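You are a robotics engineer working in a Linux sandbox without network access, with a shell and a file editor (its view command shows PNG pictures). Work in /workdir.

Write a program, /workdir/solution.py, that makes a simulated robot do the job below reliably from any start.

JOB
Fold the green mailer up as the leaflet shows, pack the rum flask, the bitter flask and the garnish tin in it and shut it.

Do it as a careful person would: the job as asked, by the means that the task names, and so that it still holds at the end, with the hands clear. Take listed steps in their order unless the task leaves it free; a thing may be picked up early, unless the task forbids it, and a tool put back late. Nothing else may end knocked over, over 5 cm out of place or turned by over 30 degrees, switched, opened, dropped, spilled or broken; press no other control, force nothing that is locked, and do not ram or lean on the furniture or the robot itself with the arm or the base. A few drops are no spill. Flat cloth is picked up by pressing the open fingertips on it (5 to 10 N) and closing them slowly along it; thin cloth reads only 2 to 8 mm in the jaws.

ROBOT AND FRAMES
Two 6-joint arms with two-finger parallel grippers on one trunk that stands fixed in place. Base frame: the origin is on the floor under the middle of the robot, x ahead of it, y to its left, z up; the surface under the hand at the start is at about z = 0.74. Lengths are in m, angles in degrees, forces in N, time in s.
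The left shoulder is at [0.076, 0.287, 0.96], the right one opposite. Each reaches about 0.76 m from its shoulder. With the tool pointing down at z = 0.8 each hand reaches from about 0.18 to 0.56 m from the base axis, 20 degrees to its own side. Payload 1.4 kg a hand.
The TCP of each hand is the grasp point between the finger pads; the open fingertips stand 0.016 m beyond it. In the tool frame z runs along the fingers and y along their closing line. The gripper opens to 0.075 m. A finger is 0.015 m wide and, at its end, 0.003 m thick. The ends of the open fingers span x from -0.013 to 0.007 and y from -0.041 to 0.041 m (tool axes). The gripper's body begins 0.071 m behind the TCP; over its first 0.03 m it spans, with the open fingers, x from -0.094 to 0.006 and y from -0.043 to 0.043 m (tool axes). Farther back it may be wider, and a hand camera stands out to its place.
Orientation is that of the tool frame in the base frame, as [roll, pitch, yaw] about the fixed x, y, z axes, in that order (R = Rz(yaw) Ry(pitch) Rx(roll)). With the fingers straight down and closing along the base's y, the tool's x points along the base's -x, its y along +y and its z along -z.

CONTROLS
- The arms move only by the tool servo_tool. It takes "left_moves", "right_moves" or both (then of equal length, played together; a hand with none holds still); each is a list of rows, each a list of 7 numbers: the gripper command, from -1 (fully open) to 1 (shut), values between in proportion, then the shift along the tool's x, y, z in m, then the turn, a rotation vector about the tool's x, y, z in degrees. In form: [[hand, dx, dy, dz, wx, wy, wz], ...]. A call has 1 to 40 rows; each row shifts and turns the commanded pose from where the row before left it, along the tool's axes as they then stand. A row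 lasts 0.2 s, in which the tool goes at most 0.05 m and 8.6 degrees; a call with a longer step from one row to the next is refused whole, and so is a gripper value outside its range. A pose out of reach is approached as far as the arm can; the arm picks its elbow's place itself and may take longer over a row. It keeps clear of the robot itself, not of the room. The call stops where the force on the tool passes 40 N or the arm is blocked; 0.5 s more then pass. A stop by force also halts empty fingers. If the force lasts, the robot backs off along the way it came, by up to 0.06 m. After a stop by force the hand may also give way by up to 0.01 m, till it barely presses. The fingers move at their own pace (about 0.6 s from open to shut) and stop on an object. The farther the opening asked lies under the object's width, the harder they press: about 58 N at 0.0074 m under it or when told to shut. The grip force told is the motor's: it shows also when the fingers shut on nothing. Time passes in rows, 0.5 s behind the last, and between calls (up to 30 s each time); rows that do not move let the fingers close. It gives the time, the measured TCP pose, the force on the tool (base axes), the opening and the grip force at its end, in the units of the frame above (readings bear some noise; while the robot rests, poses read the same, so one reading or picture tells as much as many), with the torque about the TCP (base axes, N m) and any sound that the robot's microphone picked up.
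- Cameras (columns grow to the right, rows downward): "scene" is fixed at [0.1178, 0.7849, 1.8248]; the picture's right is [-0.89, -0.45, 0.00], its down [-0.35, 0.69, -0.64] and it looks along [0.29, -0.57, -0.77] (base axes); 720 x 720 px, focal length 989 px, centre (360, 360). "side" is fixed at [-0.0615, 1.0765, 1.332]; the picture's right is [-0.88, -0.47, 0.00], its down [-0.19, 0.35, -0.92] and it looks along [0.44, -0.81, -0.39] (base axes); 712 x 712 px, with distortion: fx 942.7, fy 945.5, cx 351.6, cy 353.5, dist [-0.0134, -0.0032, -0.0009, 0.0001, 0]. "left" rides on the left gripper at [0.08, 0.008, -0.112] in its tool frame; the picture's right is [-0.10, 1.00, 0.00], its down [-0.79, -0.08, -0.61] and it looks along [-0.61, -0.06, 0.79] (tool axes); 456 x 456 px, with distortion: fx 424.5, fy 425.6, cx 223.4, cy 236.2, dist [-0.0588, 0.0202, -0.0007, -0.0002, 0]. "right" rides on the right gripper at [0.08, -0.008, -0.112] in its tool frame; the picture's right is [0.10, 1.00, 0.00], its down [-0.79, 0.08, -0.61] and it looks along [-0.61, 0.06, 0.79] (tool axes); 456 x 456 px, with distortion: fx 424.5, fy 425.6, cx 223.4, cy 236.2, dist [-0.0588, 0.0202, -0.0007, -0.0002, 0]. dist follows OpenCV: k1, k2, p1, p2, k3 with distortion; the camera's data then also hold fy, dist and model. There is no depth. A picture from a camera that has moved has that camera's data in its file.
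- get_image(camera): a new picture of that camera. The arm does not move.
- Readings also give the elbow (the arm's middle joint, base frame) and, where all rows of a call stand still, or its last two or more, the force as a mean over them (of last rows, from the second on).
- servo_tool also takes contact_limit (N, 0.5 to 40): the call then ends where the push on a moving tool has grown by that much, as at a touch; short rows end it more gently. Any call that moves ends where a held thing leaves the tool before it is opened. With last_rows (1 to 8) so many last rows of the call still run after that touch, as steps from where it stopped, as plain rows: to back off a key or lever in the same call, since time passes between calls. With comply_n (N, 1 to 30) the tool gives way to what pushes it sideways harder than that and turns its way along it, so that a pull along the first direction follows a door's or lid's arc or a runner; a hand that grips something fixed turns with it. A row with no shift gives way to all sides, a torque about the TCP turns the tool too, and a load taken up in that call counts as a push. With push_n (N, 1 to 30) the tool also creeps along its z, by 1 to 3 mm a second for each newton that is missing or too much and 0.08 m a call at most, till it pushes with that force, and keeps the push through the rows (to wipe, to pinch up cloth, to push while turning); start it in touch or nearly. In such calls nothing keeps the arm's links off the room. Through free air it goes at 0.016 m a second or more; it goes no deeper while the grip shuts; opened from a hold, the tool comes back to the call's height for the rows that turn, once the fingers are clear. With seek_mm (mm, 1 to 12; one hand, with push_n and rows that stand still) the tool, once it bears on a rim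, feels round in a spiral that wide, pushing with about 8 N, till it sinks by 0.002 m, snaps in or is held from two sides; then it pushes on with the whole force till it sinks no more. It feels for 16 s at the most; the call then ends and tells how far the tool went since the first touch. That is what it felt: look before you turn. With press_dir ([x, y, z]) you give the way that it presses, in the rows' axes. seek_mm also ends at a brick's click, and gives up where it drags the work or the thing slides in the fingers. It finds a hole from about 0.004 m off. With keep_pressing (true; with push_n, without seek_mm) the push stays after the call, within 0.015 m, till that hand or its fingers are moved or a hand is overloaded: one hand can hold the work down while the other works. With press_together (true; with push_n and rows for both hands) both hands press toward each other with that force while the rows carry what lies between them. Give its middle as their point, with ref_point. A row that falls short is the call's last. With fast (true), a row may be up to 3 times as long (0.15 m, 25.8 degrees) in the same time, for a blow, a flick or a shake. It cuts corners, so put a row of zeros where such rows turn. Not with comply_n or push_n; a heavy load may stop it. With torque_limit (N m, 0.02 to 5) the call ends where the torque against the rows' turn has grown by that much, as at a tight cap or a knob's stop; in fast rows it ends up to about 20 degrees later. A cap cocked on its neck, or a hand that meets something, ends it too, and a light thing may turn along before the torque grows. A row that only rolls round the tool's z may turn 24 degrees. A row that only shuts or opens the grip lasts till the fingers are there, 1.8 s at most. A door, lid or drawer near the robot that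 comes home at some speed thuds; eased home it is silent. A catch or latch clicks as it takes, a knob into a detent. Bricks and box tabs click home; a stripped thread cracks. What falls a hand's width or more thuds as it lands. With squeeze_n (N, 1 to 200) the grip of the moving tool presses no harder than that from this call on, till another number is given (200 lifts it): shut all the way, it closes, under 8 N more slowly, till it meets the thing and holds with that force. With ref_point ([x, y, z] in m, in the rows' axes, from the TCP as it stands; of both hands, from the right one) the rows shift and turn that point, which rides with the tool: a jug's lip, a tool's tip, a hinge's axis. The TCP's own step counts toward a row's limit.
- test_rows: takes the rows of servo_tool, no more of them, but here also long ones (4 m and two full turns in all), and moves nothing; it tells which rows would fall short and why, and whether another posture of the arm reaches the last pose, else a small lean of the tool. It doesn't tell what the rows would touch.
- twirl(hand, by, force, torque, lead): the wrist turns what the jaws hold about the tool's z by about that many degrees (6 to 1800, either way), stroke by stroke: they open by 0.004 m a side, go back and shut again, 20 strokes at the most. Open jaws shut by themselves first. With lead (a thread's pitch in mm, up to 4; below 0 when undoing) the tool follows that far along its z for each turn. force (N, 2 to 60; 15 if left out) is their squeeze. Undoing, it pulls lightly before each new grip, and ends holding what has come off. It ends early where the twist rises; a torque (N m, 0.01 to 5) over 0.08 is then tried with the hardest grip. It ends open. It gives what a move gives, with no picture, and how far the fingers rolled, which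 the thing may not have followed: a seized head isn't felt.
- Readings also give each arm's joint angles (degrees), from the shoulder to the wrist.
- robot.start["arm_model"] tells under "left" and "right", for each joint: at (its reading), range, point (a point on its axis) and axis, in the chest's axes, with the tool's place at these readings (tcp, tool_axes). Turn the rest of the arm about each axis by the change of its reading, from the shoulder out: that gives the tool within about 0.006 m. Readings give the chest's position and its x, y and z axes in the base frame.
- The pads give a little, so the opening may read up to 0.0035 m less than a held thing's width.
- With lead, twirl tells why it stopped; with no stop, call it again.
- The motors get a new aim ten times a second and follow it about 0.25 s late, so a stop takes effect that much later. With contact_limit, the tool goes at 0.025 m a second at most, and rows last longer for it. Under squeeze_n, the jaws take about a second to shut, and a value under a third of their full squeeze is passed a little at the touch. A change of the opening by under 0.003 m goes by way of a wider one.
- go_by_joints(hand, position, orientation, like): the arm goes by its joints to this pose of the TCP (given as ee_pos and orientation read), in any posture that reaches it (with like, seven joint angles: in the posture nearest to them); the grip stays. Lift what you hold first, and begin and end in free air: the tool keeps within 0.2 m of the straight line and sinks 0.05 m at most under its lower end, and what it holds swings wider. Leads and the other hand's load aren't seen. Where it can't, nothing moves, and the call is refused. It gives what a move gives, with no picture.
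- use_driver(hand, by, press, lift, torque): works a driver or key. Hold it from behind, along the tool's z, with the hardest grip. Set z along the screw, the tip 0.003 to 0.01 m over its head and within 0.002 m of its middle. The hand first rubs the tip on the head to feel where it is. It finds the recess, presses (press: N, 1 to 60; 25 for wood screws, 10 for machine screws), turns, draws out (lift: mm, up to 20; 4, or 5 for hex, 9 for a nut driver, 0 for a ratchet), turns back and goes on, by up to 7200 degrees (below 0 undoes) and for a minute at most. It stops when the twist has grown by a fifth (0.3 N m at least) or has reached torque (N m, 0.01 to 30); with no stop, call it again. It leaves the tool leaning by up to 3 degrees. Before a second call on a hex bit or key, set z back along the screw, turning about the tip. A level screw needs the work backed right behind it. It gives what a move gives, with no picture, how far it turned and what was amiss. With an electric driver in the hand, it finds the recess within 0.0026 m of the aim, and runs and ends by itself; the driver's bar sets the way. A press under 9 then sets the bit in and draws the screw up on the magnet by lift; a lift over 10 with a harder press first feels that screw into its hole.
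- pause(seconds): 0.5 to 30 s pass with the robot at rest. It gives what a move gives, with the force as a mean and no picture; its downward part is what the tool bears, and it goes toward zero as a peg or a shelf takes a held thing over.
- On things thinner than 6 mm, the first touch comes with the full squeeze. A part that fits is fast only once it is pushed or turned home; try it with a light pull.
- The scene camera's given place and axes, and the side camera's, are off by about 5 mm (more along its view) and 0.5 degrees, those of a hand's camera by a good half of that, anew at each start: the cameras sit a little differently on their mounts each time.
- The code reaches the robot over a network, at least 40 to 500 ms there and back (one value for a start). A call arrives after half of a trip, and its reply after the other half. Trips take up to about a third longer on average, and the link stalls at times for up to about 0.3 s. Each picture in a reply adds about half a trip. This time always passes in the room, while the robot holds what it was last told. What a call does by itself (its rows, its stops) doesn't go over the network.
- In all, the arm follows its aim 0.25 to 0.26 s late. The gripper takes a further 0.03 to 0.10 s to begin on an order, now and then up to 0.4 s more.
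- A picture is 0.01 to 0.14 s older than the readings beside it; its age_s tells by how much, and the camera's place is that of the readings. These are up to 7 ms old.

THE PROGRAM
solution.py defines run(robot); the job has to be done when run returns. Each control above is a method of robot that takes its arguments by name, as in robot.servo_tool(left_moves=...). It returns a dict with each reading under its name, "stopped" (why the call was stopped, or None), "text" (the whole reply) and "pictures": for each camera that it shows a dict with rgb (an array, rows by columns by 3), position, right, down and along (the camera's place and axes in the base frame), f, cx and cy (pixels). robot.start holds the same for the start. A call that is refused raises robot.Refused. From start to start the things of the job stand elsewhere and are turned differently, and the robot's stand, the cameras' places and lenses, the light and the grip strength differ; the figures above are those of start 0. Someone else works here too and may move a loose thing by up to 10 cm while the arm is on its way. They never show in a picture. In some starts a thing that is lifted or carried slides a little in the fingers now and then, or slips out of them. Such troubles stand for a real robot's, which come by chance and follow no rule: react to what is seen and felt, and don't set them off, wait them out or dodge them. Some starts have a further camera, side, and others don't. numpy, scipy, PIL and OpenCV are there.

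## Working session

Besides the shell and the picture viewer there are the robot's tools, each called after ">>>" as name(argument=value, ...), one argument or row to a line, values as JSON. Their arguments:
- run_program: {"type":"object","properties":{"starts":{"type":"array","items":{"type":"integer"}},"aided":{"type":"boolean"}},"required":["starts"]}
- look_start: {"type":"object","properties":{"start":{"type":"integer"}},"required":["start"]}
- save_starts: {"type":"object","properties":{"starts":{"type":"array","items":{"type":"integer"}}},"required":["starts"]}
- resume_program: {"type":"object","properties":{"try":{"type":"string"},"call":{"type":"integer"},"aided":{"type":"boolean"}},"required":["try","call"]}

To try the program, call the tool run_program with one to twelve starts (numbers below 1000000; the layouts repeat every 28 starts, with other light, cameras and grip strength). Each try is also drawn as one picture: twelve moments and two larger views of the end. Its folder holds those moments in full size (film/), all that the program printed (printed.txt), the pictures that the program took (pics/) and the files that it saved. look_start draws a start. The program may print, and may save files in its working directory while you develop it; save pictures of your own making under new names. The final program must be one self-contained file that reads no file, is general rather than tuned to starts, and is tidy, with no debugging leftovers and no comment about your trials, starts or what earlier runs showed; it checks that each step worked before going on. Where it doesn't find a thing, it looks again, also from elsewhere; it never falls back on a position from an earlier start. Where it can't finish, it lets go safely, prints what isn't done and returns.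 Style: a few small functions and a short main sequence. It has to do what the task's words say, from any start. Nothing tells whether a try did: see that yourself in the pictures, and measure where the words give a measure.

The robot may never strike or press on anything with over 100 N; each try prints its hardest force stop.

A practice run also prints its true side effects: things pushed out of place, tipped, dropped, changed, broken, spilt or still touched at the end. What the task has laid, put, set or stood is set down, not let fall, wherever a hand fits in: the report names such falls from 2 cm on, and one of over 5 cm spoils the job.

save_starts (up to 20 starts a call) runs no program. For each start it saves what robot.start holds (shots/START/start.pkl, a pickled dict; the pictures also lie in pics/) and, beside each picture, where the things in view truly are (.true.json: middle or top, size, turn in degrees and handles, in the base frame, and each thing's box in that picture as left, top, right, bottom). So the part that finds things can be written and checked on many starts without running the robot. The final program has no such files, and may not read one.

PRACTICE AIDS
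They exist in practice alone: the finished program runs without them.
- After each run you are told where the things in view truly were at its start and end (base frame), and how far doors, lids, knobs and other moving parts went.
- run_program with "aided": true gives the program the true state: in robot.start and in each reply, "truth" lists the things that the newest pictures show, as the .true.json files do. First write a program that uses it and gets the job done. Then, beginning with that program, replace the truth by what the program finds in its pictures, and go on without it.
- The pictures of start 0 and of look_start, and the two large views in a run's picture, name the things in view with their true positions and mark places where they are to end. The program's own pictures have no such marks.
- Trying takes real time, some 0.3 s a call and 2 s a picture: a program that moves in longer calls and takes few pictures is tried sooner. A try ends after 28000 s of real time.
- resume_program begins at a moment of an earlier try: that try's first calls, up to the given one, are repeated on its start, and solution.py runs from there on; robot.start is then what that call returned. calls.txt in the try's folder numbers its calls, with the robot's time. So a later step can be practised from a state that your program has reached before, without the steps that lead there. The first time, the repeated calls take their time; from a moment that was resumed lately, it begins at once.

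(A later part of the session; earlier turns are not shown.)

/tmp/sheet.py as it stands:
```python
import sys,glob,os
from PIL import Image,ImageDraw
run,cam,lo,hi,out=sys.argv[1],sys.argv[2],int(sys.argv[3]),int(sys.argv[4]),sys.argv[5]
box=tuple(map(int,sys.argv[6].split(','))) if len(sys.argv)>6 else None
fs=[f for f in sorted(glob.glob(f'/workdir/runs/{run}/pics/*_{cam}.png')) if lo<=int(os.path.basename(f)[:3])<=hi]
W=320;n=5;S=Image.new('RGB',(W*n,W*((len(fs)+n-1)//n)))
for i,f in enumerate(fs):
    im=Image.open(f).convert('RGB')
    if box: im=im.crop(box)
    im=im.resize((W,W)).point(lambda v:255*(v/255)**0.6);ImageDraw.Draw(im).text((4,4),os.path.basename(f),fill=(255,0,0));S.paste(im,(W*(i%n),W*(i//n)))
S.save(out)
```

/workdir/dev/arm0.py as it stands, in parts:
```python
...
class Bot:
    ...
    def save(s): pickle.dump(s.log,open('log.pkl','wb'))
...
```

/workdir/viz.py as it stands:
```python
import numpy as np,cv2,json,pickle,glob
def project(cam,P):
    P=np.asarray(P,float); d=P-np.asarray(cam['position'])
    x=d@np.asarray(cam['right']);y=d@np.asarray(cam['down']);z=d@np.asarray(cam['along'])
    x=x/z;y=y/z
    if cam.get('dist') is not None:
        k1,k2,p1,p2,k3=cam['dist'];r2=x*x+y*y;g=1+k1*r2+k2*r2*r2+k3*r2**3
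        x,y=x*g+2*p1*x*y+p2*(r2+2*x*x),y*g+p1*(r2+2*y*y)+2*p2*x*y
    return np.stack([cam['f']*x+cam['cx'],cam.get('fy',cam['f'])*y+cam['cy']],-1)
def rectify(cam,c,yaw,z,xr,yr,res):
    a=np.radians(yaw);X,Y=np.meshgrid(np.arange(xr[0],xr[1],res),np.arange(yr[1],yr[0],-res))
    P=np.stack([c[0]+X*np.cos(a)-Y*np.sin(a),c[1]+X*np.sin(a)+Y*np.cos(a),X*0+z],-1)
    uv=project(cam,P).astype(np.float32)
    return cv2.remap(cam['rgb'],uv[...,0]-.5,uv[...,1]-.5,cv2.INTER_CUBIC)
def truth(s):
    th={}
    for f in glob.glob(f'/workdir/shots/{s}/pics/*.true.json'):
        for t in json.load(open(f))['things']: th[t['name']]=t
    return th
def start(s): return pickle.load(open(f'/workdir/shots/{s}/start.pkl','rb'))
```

View /tmp/a.png

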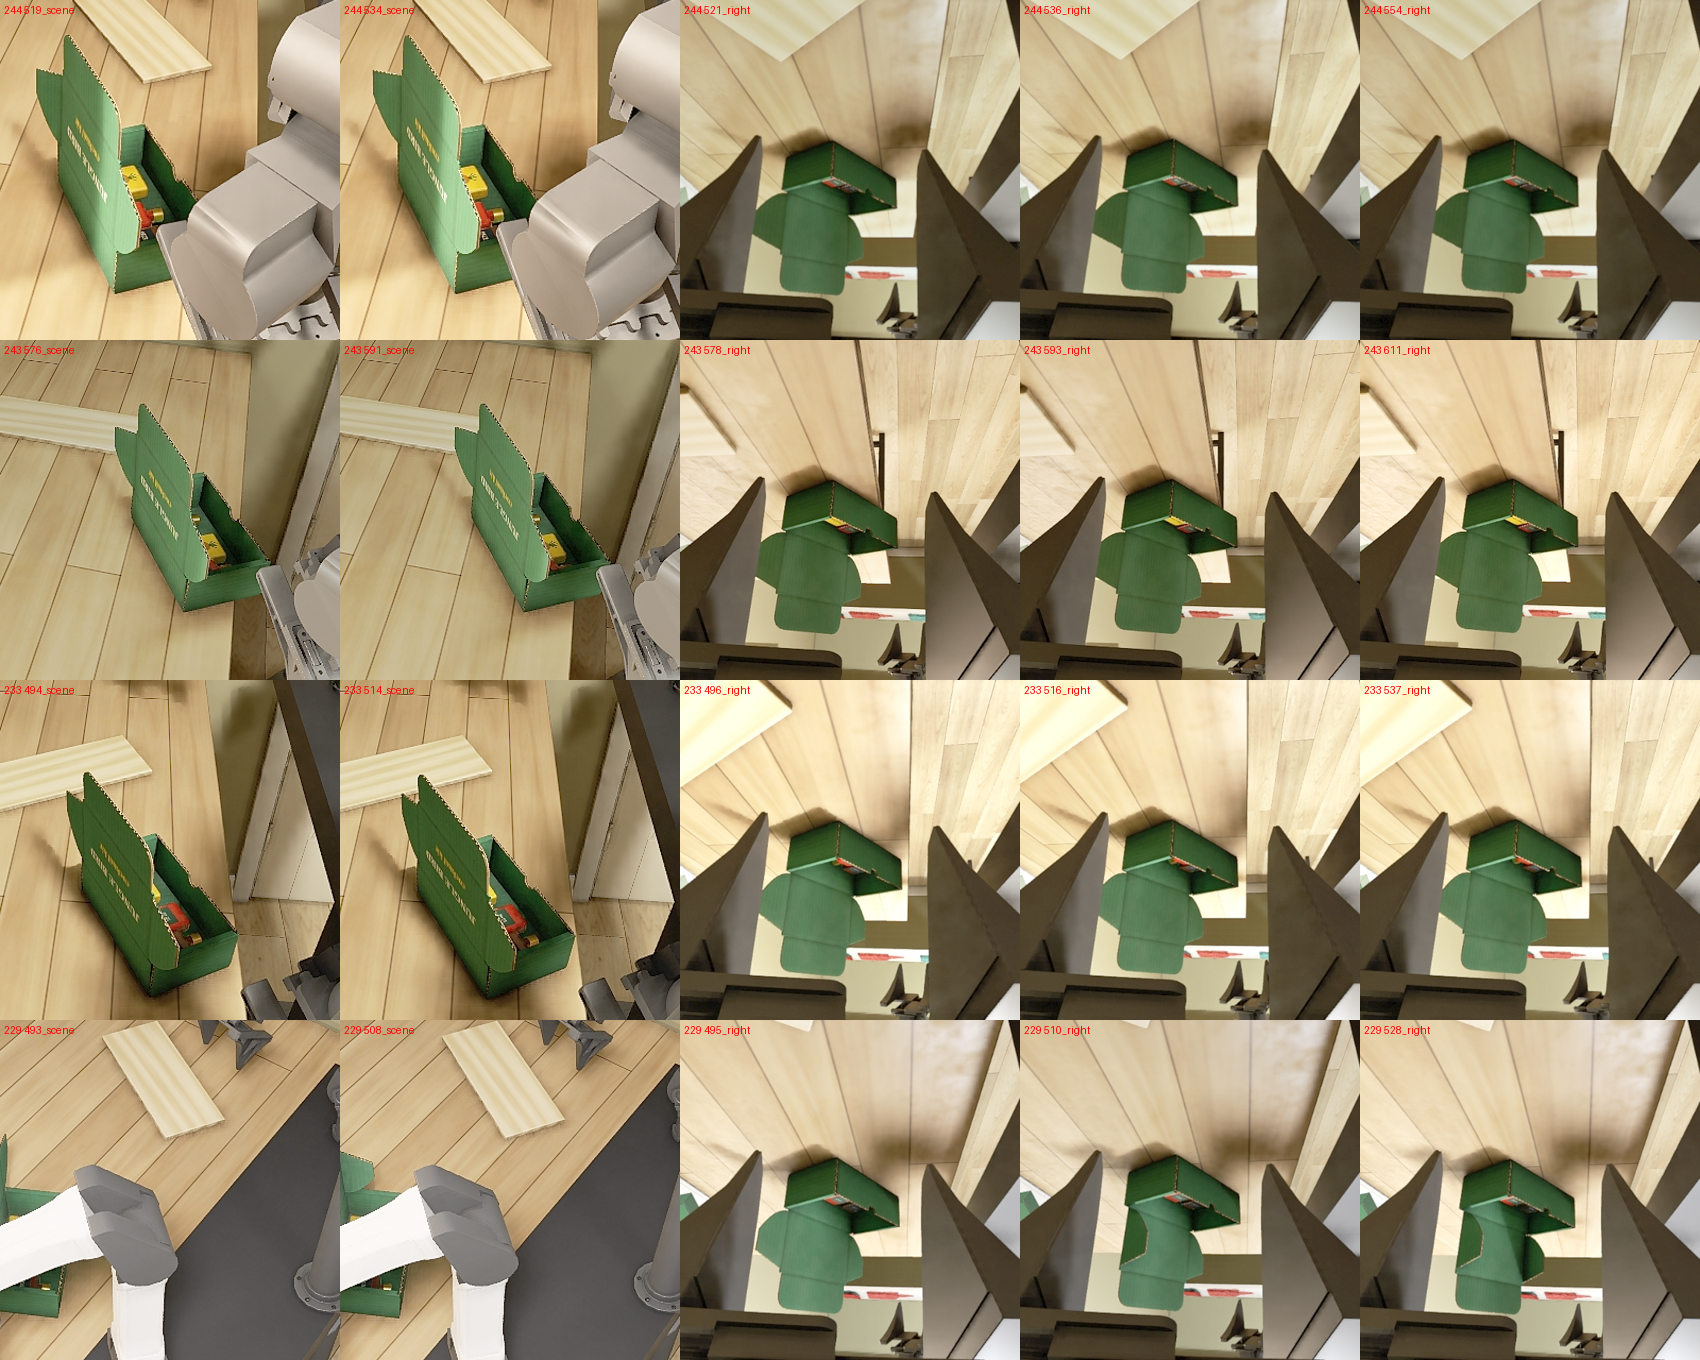

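```bash
cd /workdir; python3 /tmp/sheet.py 080_start233 scene 270 500 /tmp/a.png 280,200,620,540; python3 - <<'E'
from PIL import Image,ImageDraw
fs='541_scene 542_left 543_right 556_scene 557_left 558_right 567_scene 568_right 580_scene 581_left 582_right 594_scene 595_right 596_scene 597_left 598_right 605_scene 606_left 607_right 617_scene 618_left 619_right 632_scene 633_left 634_right 641_scene 642_left 643_right'.split()
W=280;n=6;S=Image.new('RGB',(W*n,W*5))
for i,f in enumerate(fs):
    im=Image.open(f'runs/080_start229/pics/{f}.png').convert('RGB')
    if 'scene' in f: im=im.crop((170,270,430,530))
    im=im.resize((W,W)).point(lambda v:255*(v/255)**0.6);ImageDraw.Draw(im).text((4,4),f,fill=(255,0,0));S.paste(im,(W*(i%n),W*(i//n)))
S.save('/tmp/b.png')
E
sed -n 505,613p runs/080_start229/calls.txt | awk '{printf "%s %s %s; ",$1,$2,substr($4,1,5)}'
```

```text
505 1124.9 servo; 506 1130.3 servo; 507 1130.6 get_i; 508 1131.3 get_i; 509 1131.9 get_i; 510 1132.8 get_i; 511 1133.5 get_i; 512 1134.1 get_i; 513 1138.2 servo; 514 1140.9 servo; 515 1143.9 servo; 516 1146.2 servo; 517 1148.8 servo; 518 1151.0 servo; 519 1152.8 servo; 520 1154.5 servo; 521 1156.5 servo; 522 1156.8 get_i; 523 1157.4 get_i; 524 1158.0 get_i; 525 1160.4 servo; 526 1162.8 servo; 527 1164.5 servo; 528 1166.8 servo; 529 1168.5 servo; 530 1170.8 servo; 531 1177.7 servo; 532 1179.6 servo; 533 1180.0 get_i; 534 1180.6 get_i; 535 1181.8 get_i; 536 1182.5 get_i; 537 1188.6 servo; 538 1191.3 servo; 539 1193.2 servo; 540 1195.1 servo; 541 1197.1 servo; 542 1198.8 servo; 543 1200.5 servo; 544 1202.2 servo; 545 1204.1 servo; 546 1204.5 get_i; 547 1205.2 get_i; 548 1205.8 get_i; 549 1208.2 servo; 550 1210.5 servo; 551 1212.9 servo; 552 1214.6 servo; 553 1217.1 servo; 554 1219.0 servo; 555 1221.3 servo; 556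 1224.3 servo; 557 1233.2 pause; 558 1235.9 servo; 559 1242.6 servo; 560 1243.0 get_i; 561 1243.7 get_i; 562 1244.8 get_i; 563 1245.3 get_i; 564 1245.9 get_i; 565 1252.7 servo; 566 1254.2 servo; 567 1257.9 servo; 568 1266.8 pause; 569 1269.6 servo; 570 1274.8 servo; 571 1275.2 get_i; 572 1275.8 get_i; 573 1276.4 get_i; 574 1277.5 get_i; 575 1278.2 get_i; 576 1278.8 get_i; 577 1283.8 servo; 578 1285.3 servo; 579 1289.1 servo; 580 1298.1 pause; 581 1300.8 servo; 582 1307.8 servo; 583 1308.2 get_i; 584 1308.9 get_i; 585 1309.5 get_i; 586 1311.8 get_i; 587 1312.5 get_i; 588 1313.0 get_i; 589 1320.1 servo; 590 1322.8 servo; 591 1324.7 servo; 592 1326.5 servo; 593 1328.2 servo; 594 1329.9 servo; 595 1331.3 servo; 596 1333.4 servo; 597 1334.9 servo; 598 1335.3 get_i; 599 1335.9 get_i; 600 1336.5 get_i; 601 1339.0 servo; 602 1341.4 servo; 603 1343.1 servo; 604 1345.5 servo; 605 1350.7 servo; 606 1352.6 servo; 607 1353.0 get_i; 608 1353.7 get_i; 609 1354.2 get_i; 610 1356.8 servo; 611 1359.2 servo; 612 1361.0 servo; 613 1363.3 servo; 
```

View /tmp/a.png

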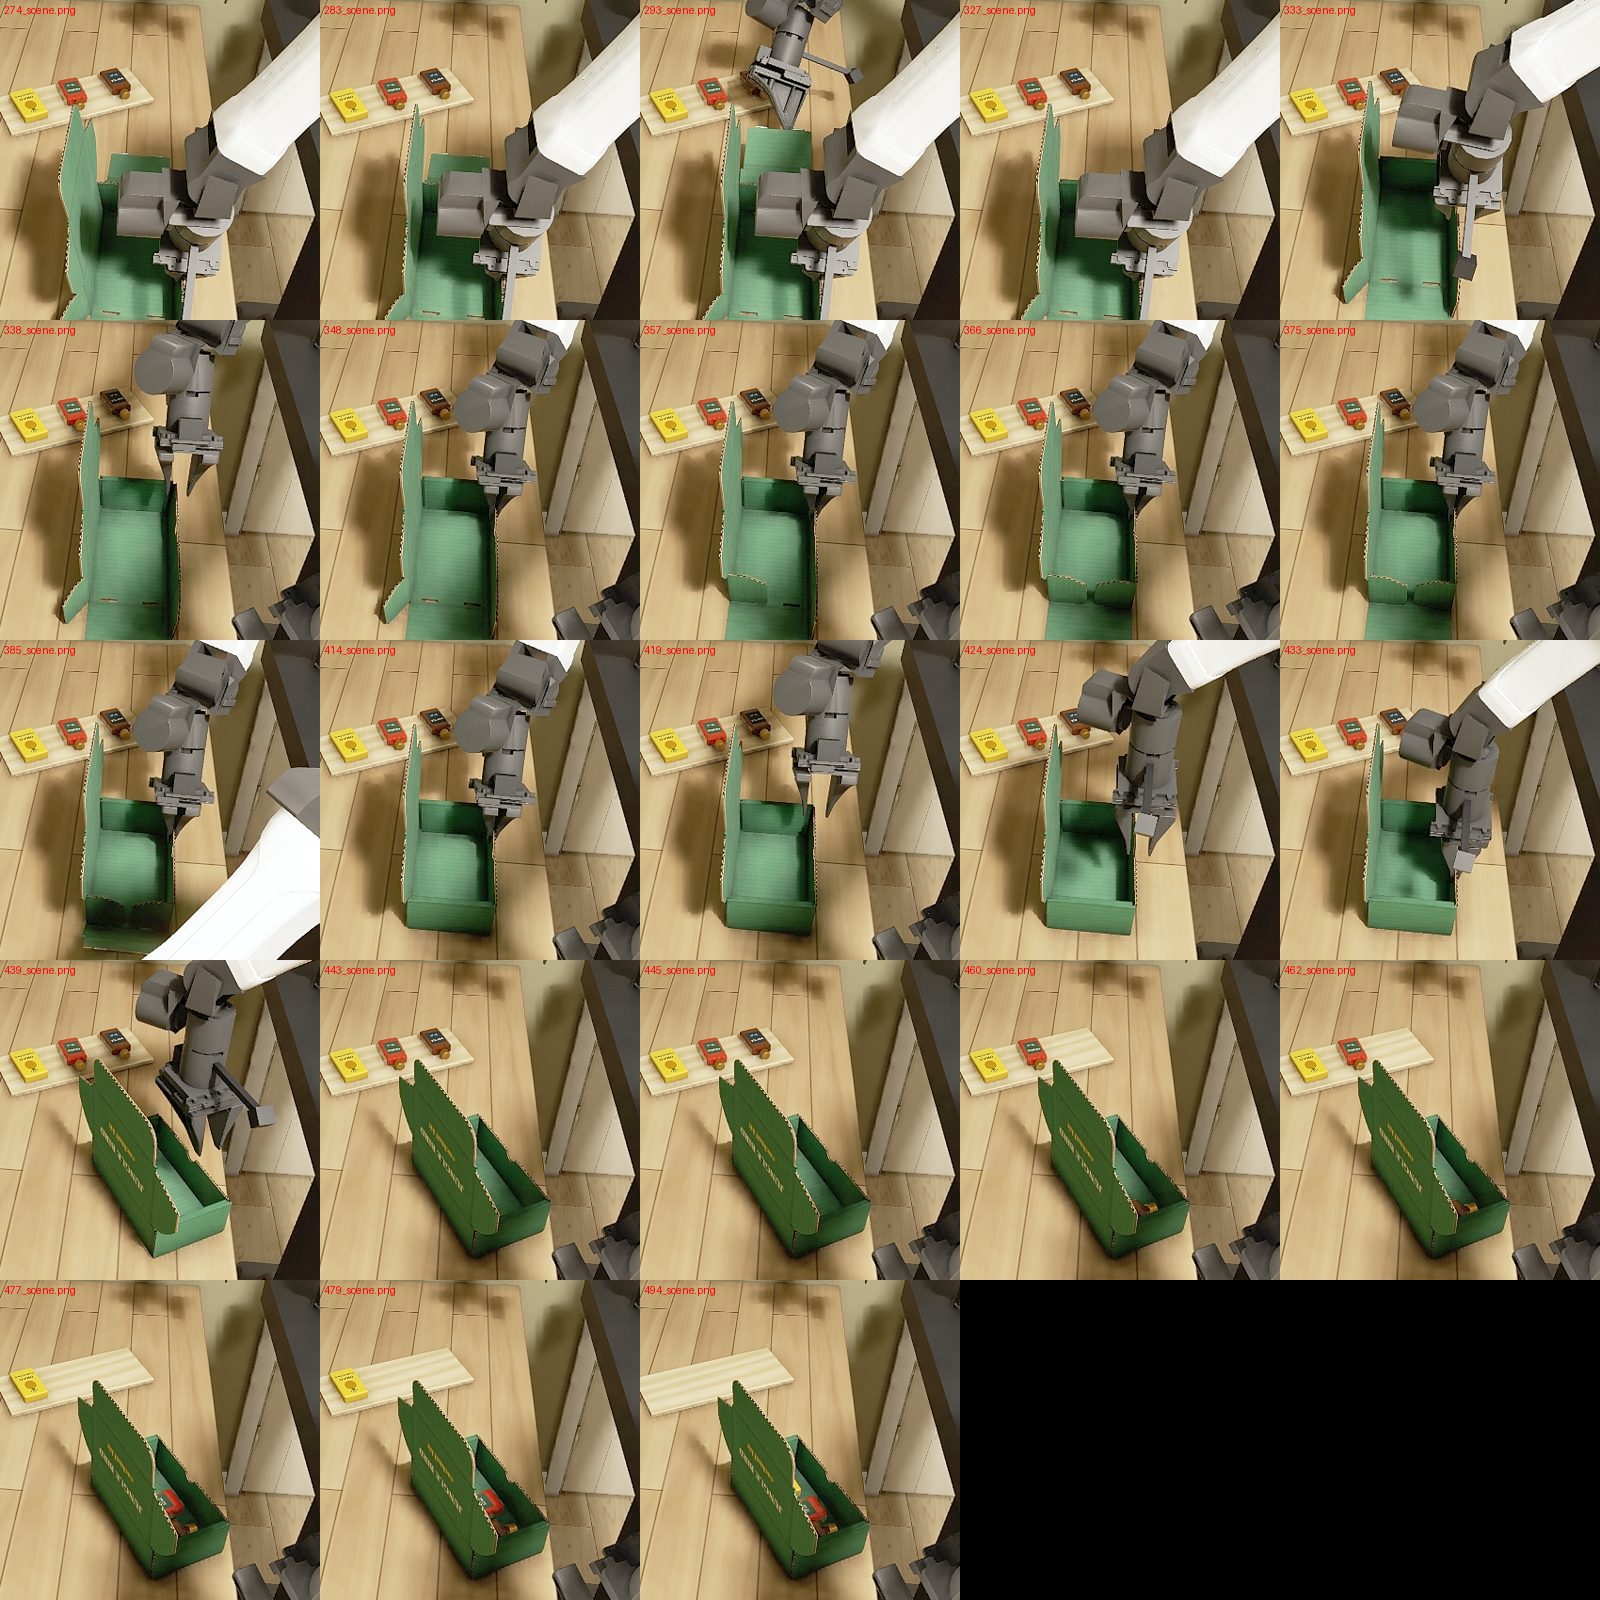

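View /tmp/b.png

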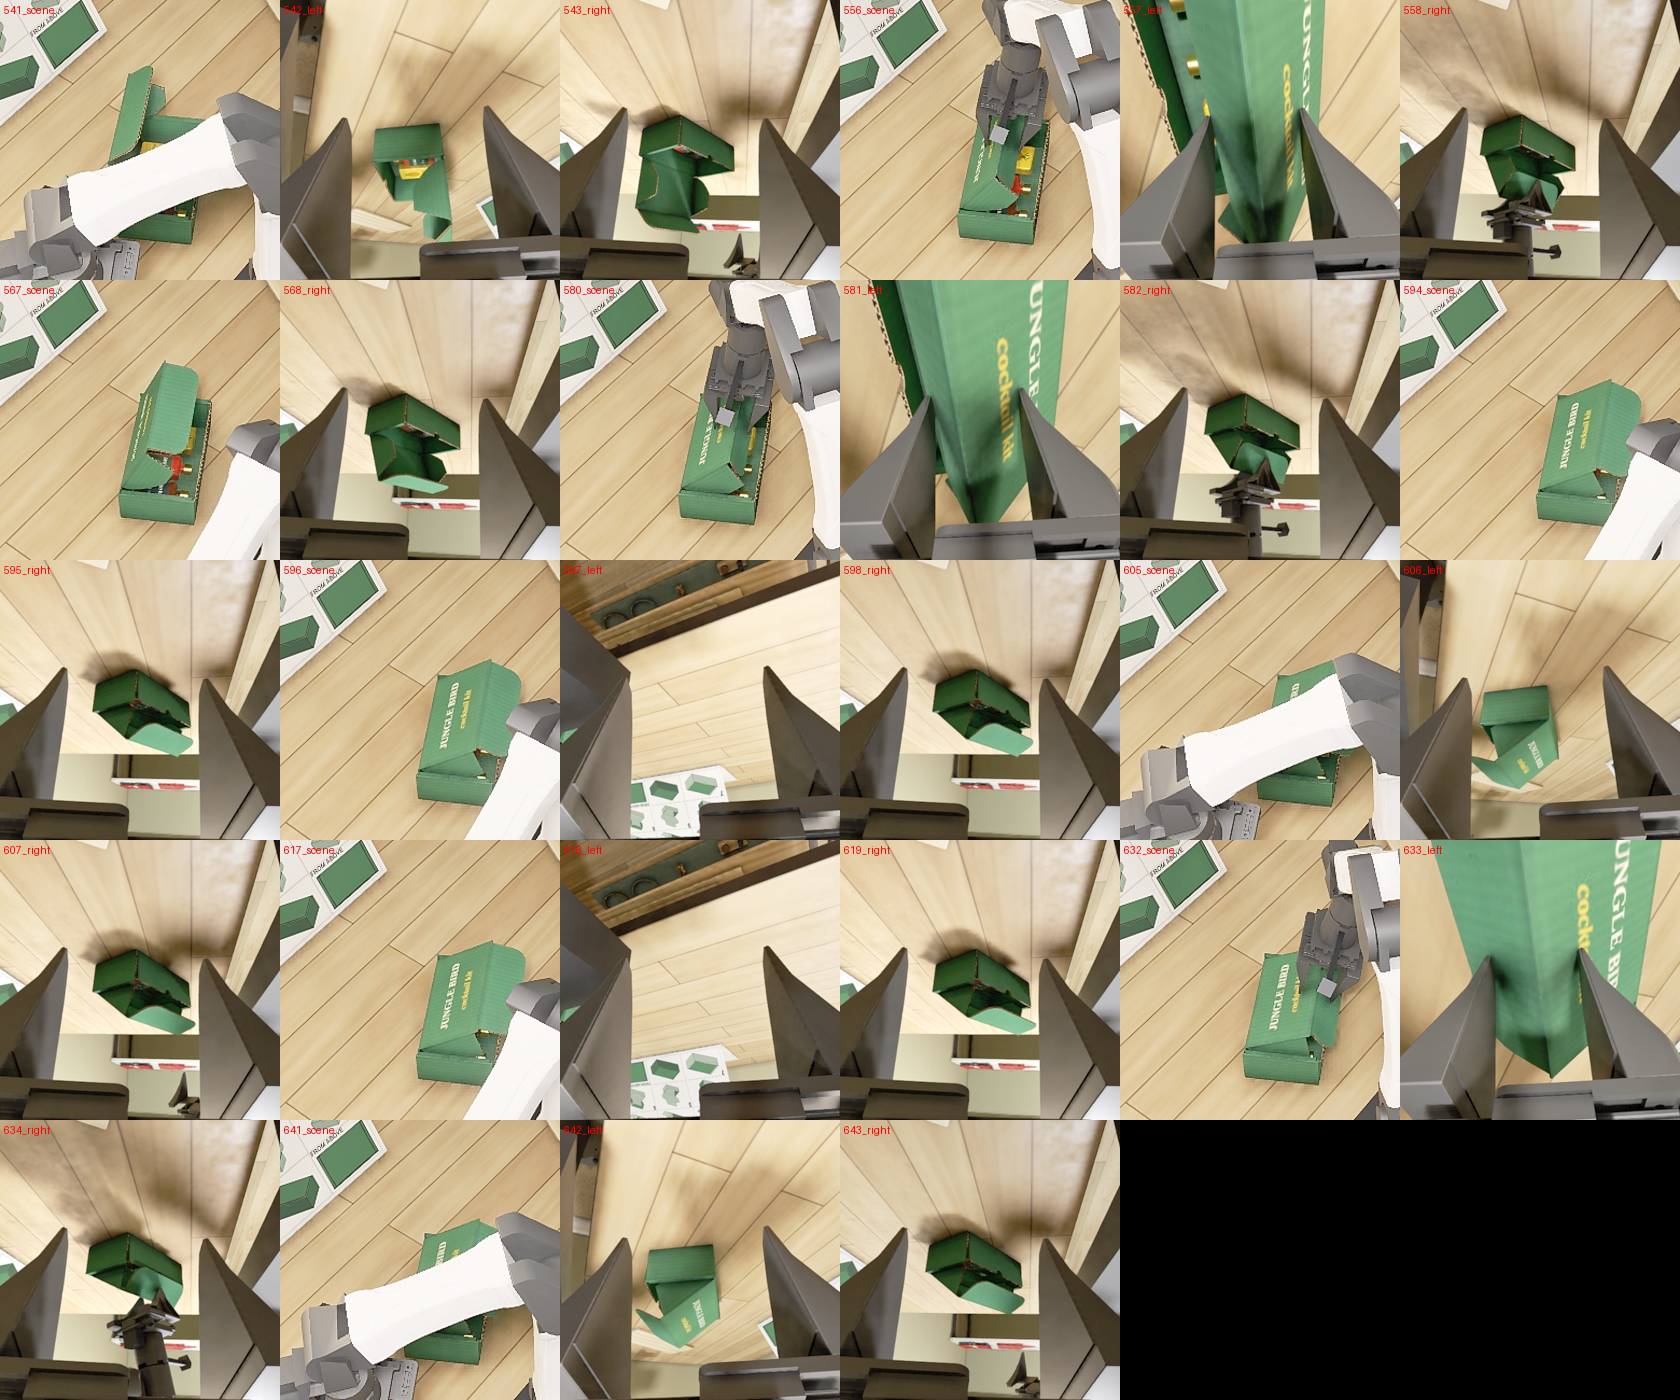

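```bash
cd /workdir; cat dev/dry.py | head -60; cat runs/080_start244/pics/521_right.json; grep -n "def start" -A8 viz.py dev/viz.py 2>/dev/null | head -30; grep -n "wing" dev/model.py; grep -h "fold_wing\|take_flap" runs/079_start190/log.txt runs/079_start168/log.txt| cut -c1-220 | head -50; nproc
```

```text
"""Kinematic stand-in: python3 dev/dry.py starts... ; reports the least slack per source line."""
import sys;sys.path[:0]=['/workdir/dev','/workdir']
from srch import *
import shape,viz,eyes,hold,fold,pack as packm,main,aid
from main import *
def cloud_of(name,I): w=GOODS[name].width/2000;return apply(middle(name,I),box((-w,w),(-.044,.044),(0,.02),.005))
class Dry:
    class Refused(Exception): pass
    def __init__(s,start=26,full=True,lim=3):
        st=viz.start(start);t=viz.truth(start);m=t['green mailer'];s.B0=frame([*m['centre'][:2],.74],rot(Z,m['yaw']));s.lim=lim
        s.items={n:frame((*t[n]['centre'][:2],.75),rot(Z,t[n]['yaw']))@frame(-Y*GOODS[n].cap/2000) for n in GOODS if n in t}
        s.T={h:frame(st[h+'_ee_pos'],Rotation.from_euler('xyz',st[h+'_orientation'],degrees=True).as_matrix()) for h in SIDE};s.w={'left':75,'right':75}
        s.t,s.worst,s.n,s.full,s.out,s.held=0,{},0,full,{},0;s.start=s.reply()|{'pictures':st['pictures']}
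    def reply(s):
        r={'stopped':None,'text':'click','clock':s.t}
        for h in SIDE: r.update({h+'_ee_pos':s.T[h][:3,3],h+'_orientation':Rotation.from_matrix(s.T[h][:3,:3]).as_euler('xyz',degrees=True),h+'_gripper_width':max(s.w[h],2.5,s.held*(h=='right'))/1000,h+'_finger_force':0,h+'_joint angles':None,h+'_wrist_force':np.zeros(3)})
        return r
    def low(s,k,v): s.worst[k]=min(s.worst.get(k,1e9),v)
    def go_by_joints(s,**k): return s.reply()
    def pause(s,seconds): s.t+=seconds;return s.reply()
    def servo_tool(s,left_moves=None,right_moves=None,**o):
        M={h:m for h,m in(('left',left_moves),('right',right_moves)) if m};n=len(list(M.values())[0]);s.t+=n*.2+.6;s.n+=1;s.worst={}
        f=sys._getframe();travel=False
        while f: travel|=f.f_code.co_name=='travel';f=f.f_back
        W=aid.where();full=s.full==2 or s.full and(travel or W.split(':')[0] in('pinch','release','stow','take_flap','fold_wing','leave_flap','stand_back','reach_behind_lid','slide'))
        Bi=np.linalg.inv(s.A.B);F=panel_frames(s.A.folds);trees={k:cKDTree(apply(F[k],PP[k]),balanced_tree=False,compact_nodes=False) for k in PANELS} if full else {}
        G=[cloud_of(k,I) for k,I in s.items.items() if k not in s.A.packed];G=cKDTree(np.vstack(G)) if G and W.split(':')[0] not in('fetch','pull') and not s.held else None
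        for i in range(n):
            for h,m in M.items():
                r=m[i];s.T[h]=s.T[h]@frame(r[1:4],Rotation.from_rotvec(r[4:],degrees=True).as_matrix());s.w[h]=(1-r[0])*37.5
                assert norm(r[1:4])<=.05 and norm(r[4:])<=8.6
                s.low(h[0]+'joint',margin(h,s.T[h])+2.6)
            if i%2==0 or i==n-1:
                C={h:cloud(h,s.A.from_aim(h,s.T[h]),s.w[h]) for h in SIDE};P={h:np.vstack(list(C[h].values())) for h in SIDE}
                s.low('hands',cKDTree(P['left'],balanced_tree=False,compact_nodes=False).query(P['right'],distance_upper_bound=.05)[0].min()*1000-15)
                for h in M:
                    s.low(h[0]+'trunk',trunk(np.vstack([apply(s.T[h],shape.BODY[h]),links(h,joints(h,s.T[h]))[:330]]))-20)
                    b=apply(Bi,np.vstack([v for k,v in C[h].items() if k not in('tip','fing') or travel]))*1000;s.low(h[0]+'table',b[:,2].min()-3)
                    if G: s.low(h[0]+'goods',G.query(P[h],distance_upper_bound=.03)[0].min()*1000-8)
                    s.low(h[0]+'far',(.69-P[h][:,0].max())*1000 if h=='left' else 99)
                    for k,t in trees.items(): s.low(h[0]+'/'+aid.short(k),t.query(b,distance_upper_bound=20)[0].min()-4)
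        s.low('ease',5-s.ease);s.ease=0
        bad=' '.join('%s:%.0f'%kv for kv in s.worst.items() if kv[1]<s.lim)
        if bad: s.out.setdefault(W+('T' if travel else ''),[]).append(bad)
        return s.reply()
def dry_run(start,full=True,first=0,last=99,jitter=None,lim=3,talk=False):
    R=Dry(start,full,lim);A=R.A=Bench(R);A.B=R.B0;to=A.to_aim;notes=[]
    def to2(h,T,load=None):
        U=to(h,T);R.ease=max(getattr(R,'ease',0),norm(gap(T,A.from_aim(h,U))[:3]));return U
    A.to_aim=to2
    A.look=lambda *a:None
    def loc(A,names): A.goods={n:R.items[n] for n in names if n in R.items};A.packed+=[n for n in names if n not in R.items and len(names)<3]
    packm.locate=loc
    def closely(A,name): R.held=GOODS[name].width-1;return A.goods[name]
    packm.look_closely=closely
    def stow2(A,name): stow(A,name);R.held=0
    def pull2(A,name):
        pull(A,name);I=middle(name,R.items[name]);d=(apply(A.spot['right'].pose,TIP)-I[:3,3])*(1,1,0);u=I[:3,0]*np.sign(I[:3,0]@(I[:3,3]-SHOULDER));d=u*(d@u-(GOODS[name].width/2+10)/1000);R.items[name]=frame(d)@R.items[name];notes.append('pull %s %.0f'%(name[0],norm(d)*1000))
    def pinch2(A,h,f): notes.append('%s%d/%d/%d'%(h.hand[0],h.x,h.side,h.camera)) if abs(h.x)<40 else 0;pinch(A,h,f)
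    def let2(A):
{"position": [0.2781, -0.3952, 0.9942], "right": [-0.9832, 0.156, -0.0955], "down": [-0.0275, 0.3904, 0.9202], "along": [0.1809, 0.9074, -0.3795], "f": 424.5, "cx": 223.4, "cy": 236.2, "fy": 425.6, "dist": [-0.0588, 0.0202, -0.0007, -0.0002, 0], "model": "radial", "age_s": 0.037}viz.py:20:def start(s): return pickle.load(open(f'/workdir/shots/{s}/start.pkl','rb'))
16:    wing = [(87.2, 122), (100.5, 125.1), (110.5, 130.9), (120.5, 139.6), (130.5, 151.6), (141.4, 168.5),
21:                                         ("back ear", "back", 95, ear), ("wing", "lid", 87.2, wing),
  look take_flap:240 v3 n821 sh0.79 err[2.4 -0.7 -0.3] bk:91>91(1)/88 lid:-4>-4(2)/1 flap:0>-2(2)/-2 !ltop:85>85(1)/92
#480 take_flap:244 l[-129 48 239]e[0 2 -1]F[0 2 1]w56.1 
#481 take_flap:245 l[-45 62 195]e[0 -1 0]F[-1 0 1]w56.1 box[-3 1 0|0 0 1] 
#482 take_flap:246 l[-45 63 193]e[0 0 -2]F[0 -1 -1]w2.2 flap=-4 box[-3 1 0|0 0 0] 
#483 fold_wing:266 r[190 38 143]e[0 1 2]F[0 0 1]w0.0 box[-3 0 0|0 0 0] 
#484 fold_wing:267 r[125 78 124]e[0 1 2]F[0 4 1]w0.0 box[-3 0 0|0 0 0] 
#485 fold_wing:268 r[46 48 121]e[-1 -1 -2]F[1 -2 2]w0.0 lid=-0 flap=-2 rwing=169 box[-5 -3 0|0 1 0] 
#487 fold_wing:271 r[102 20 126]e[0 0 1]F[0 -4 0]w0.0 rwing=100 box[-5 -3 1|0 0 0] 
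#488 fold_wing:272 r[151 10 134]e[-1 0 -1]F[-1 0 -3]w0.0 box[-5 -3 1|0 0 0] 
#489 fold_wing:273 r[330 -280 187]e[1 0 1]F[1 1 1]w75.1 box[-4 -2 0|0 0 0] 
  look fold_wing:275 v3 n904 sh0.89 err[2.4 -0.7 -0.2] bk:91>90(1)/88 lid:-4>-4(1)/-0 flap:-2>-2(1)/-2 !ltop:85>85(1)/92 rwing:92>79(4)/?
  look take_flap:240 v3 n908 sh0.90 err[2.3 -0.8 -0.3] bk:90>90(0)/88 lid:-4>-4(1)/-0 flap:-2>-2(1)/-2 !ltop:85>85(1)/92
#500 take_flap:244 r[130 52 235]e[1 2 -4]F[1 -5 -1]w56.0 box[-3 1 0|0 1 1] 
#501 take_flap:245 r[44 66 194]e[-1 1 -1]F[1 2 0]w56.0 box[-3 1 0|0 1 1] 
#502 take_flap:246 r[45 55 192]e[0 1 -1]F[-1 4 2]w2.2 lid=5 flap=23 box[-3 10 1|0 1 1] 
#503 fold_wing:266 l[-192 39 142]e[-2 0 0]F[1 -2 -1]w0.1 box[-3 10 0|0 0 1] 
#504 fold_wing:267 l[-128 81 120]e[-2 1 -2]F[0 -1 -1]w0.1 box[-2 11 0|0 0 1] 
#505 fold_wing:268 l[-49 49 120]e[-1 -2 -4]F[-1 -1 2]w0.1 lwing=162 box[-3 10 1|0 0 1] 
#507 fold_wing:271 l[-104 23 124]e[-2 1 -1]F[2 -4 1]w0.1 lwing=96 box[-3 11 1|0 0 1] 
#508 fold_wing:272 l[-154 12 134]e[-2 0 -1]F[3 -2 -2]w0.1 box[-3 10 0|0 0 1] 
#509 fold_wing:273 l[-348 52 183]e[-1 0 -2]F[-1 0 -1]w74.9 box[-4 11 0|0 0 1] 
  look fold_wing:275 v3 n869 sh0.94 err[1.8 -0.8 0.6] bk:90>89(0)/88 lid:-4>-1(1)/2 flap:30>5(1)/4 lwing:92>97(2)/96 !ltop:85>85(1)/92
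  look take_flap:240 v3 n938 sh0.94 err[1.9 -0.5 0.6] bk:89>89(0)/88 lid:-1>1(1)/2 flap:5>2(1)/4 !ltop:85>85(1)/92
#520 take_flap:244 l[-56 35 255]e[0 -1 -1]F[-2 -2 -1]w56.0 
#521 take_flap:245 l[0 58 197]e[0 0 1]F[1 0 2]w56.0 
#522 take_flap:246 l[0 59 196]e[0 1 0]F[0 0 0]w1.9 flap=1 
  look take_flap:240 v3 n721 sh0.80 err[1.2 2.3 0.9] bk:83>83(1)/84 lid:1>1(1)/-0 flap:-1>-0(2)/-2 !lwing:0>2(1)/19
#500 take_flap:244 l[-129 61 237]e[-1 -1 -1]F[-1 0 -2]w55.9 
#501 take_flap:245 l[-45 78 197]e[0 0 2]F[0 0 0]w55.9 
#502 take_flap:246 l[-45 77 195]e[0 -1 0]F[0 0 0]w2.1 flap=1 
#503 fold_wing:266 r[191 48 140]e[0 -1 0]F[1 3 0]w0.0 
#504 fold_wing:267 r[125 89 118]e[0 0 -2]F[2 3 -1]w0.0 
#505 fold_wing:268 r[46 57 122]e[-2 -4 -1]F[1 -4 2]w0.0 rwing=172 
#507 fold_wing:271 r[102 33 126]e[0 1 1]F[-1 -4 1]w0.0 rwing=103 
#508 fold_wing:272 r[151 23 133]e[-1 1 -3]F[-1 -3 0]w0.0 
#509 fold_wing:273 r[325 -280 183]e[-1 1 -2]F[1 1 1]w75.0 
  look fold_wing:275 v3 n652 sh0.82 err[-0.2 2.2 0.7] bk:83>83(1)/84 lid:1>3(1)/-0 flap:-0>1(2)/1 !lwing:0>1(1)/19 rwing:92>105(3)/?
  look take_flap:240 v3 n643 sh0.83 err[-0.1 2.1 0.7] bk:83>83(1)/84 lid:3>3(1)/-0 flap:1>1(2)/1 !lwing:0>1(1)/19
#520 take_flap:244 r[130 57 238]e[1 0 -1]F[0 -8 -3]w55.9 
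#521 take_flap:245 r[46 75 196]e[1 1 1]F[0 -9 -2]w55.9 
#522 take_flap:246 r[45 63 192]e[0 0 -1]F[0 4 2]w2.2 lid=5 flap=26 box[1 8 1|0 1 1] 
#523 fold_wing:266 l[-191 47 142]e[-1 -1 1]F[-2 1 1]w0.0 box[1 8 0|0 0 1] 
#524 fold_wing:267 l[-126 88 120]e[0 0 -1]F[-1 3 -1]w0.0 box[1 9 0|0 0 1] 
#525 fold_wing:268 l[-50 58 120]e[-3 -1 -3]F[-2 -2 0]w0.0 lwing=162 box[1 9 0|0 0 1] 
#527 fold_wing:271 l[-102 30 125]e[0 -1 -1]F[0 -1 2]w0.0 lwing=96 box[2 9 1|0 0 0] 
#528 fold_wing:272 l[-152 18 133]e[0 -3 -2]F[0 0 -1]w0.0 box[1 9 0|0 0 0] 
#529 fold_wing:273 l[-469 -12 184]e[1 0 -1]F[1 -1 -1]w74.8 box[1 9 0|0 0 0] 
  look fold_wing:275 v3 n585 sh0.87 err[0.7 4.2 0.7] bk:83>86(1)/? lid:3>-0(1)/? flap:30>8(2)/? lwing:92>98(2)/96 !router:94>92(1)/90 !rtop:94>94(1)/82 !rinner:93>93(1)/98
#556 take_flap:239 l[-348 51 183]e[0 -1 -1]F[-1 -1 -3]w75.2 box[0 -3 0|0 0 0] 
  look take_flap:240 v3 n594 sh0.90 err[1.2 2.3 0.7] bk:87>84(1)/84 lid:-3>1(1)/1 flap:8>7(2)/3
2
```

>>> save_starts(
  starts=[244,243,233,229,232,236,249],
)

```text
shots/244: start.pkl, pics/000_scene.true.json, pics/000_right.true.json, pics/000_left.true.json, pics/000_side.true.json
shots/243: start.pkl, pics/000_scene.true.json, pics/000_right.true.json, pics/000_left.true.json, pics/000_side.true.json
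shots/233: start.pkl, pics/000_scene.true.json, pics/000_right.true.json, pics/000_left.true.json, pics/000_side.true.json
shots/229: start.pkl, pics/000_scene.true.json, pics/000_right.true.json, pics/000_left.true.json, pics/000_side.true.json
shots/232: start.pkl, pics/000_scene.true.json, pics/000_right.true.json, pics/000_left.true.json, pics/000_side.true.json
shots/236: start.pkl, pics/000_scene.true.json, pics/000_right.true.json, pics/000_left.true.json, pics/000_side.true.json
shots/249: start.pkl, pics/000_scene.true.json, pics/000_right.true.json, pics/000_left.true.json, pics/000_side.true.json
```

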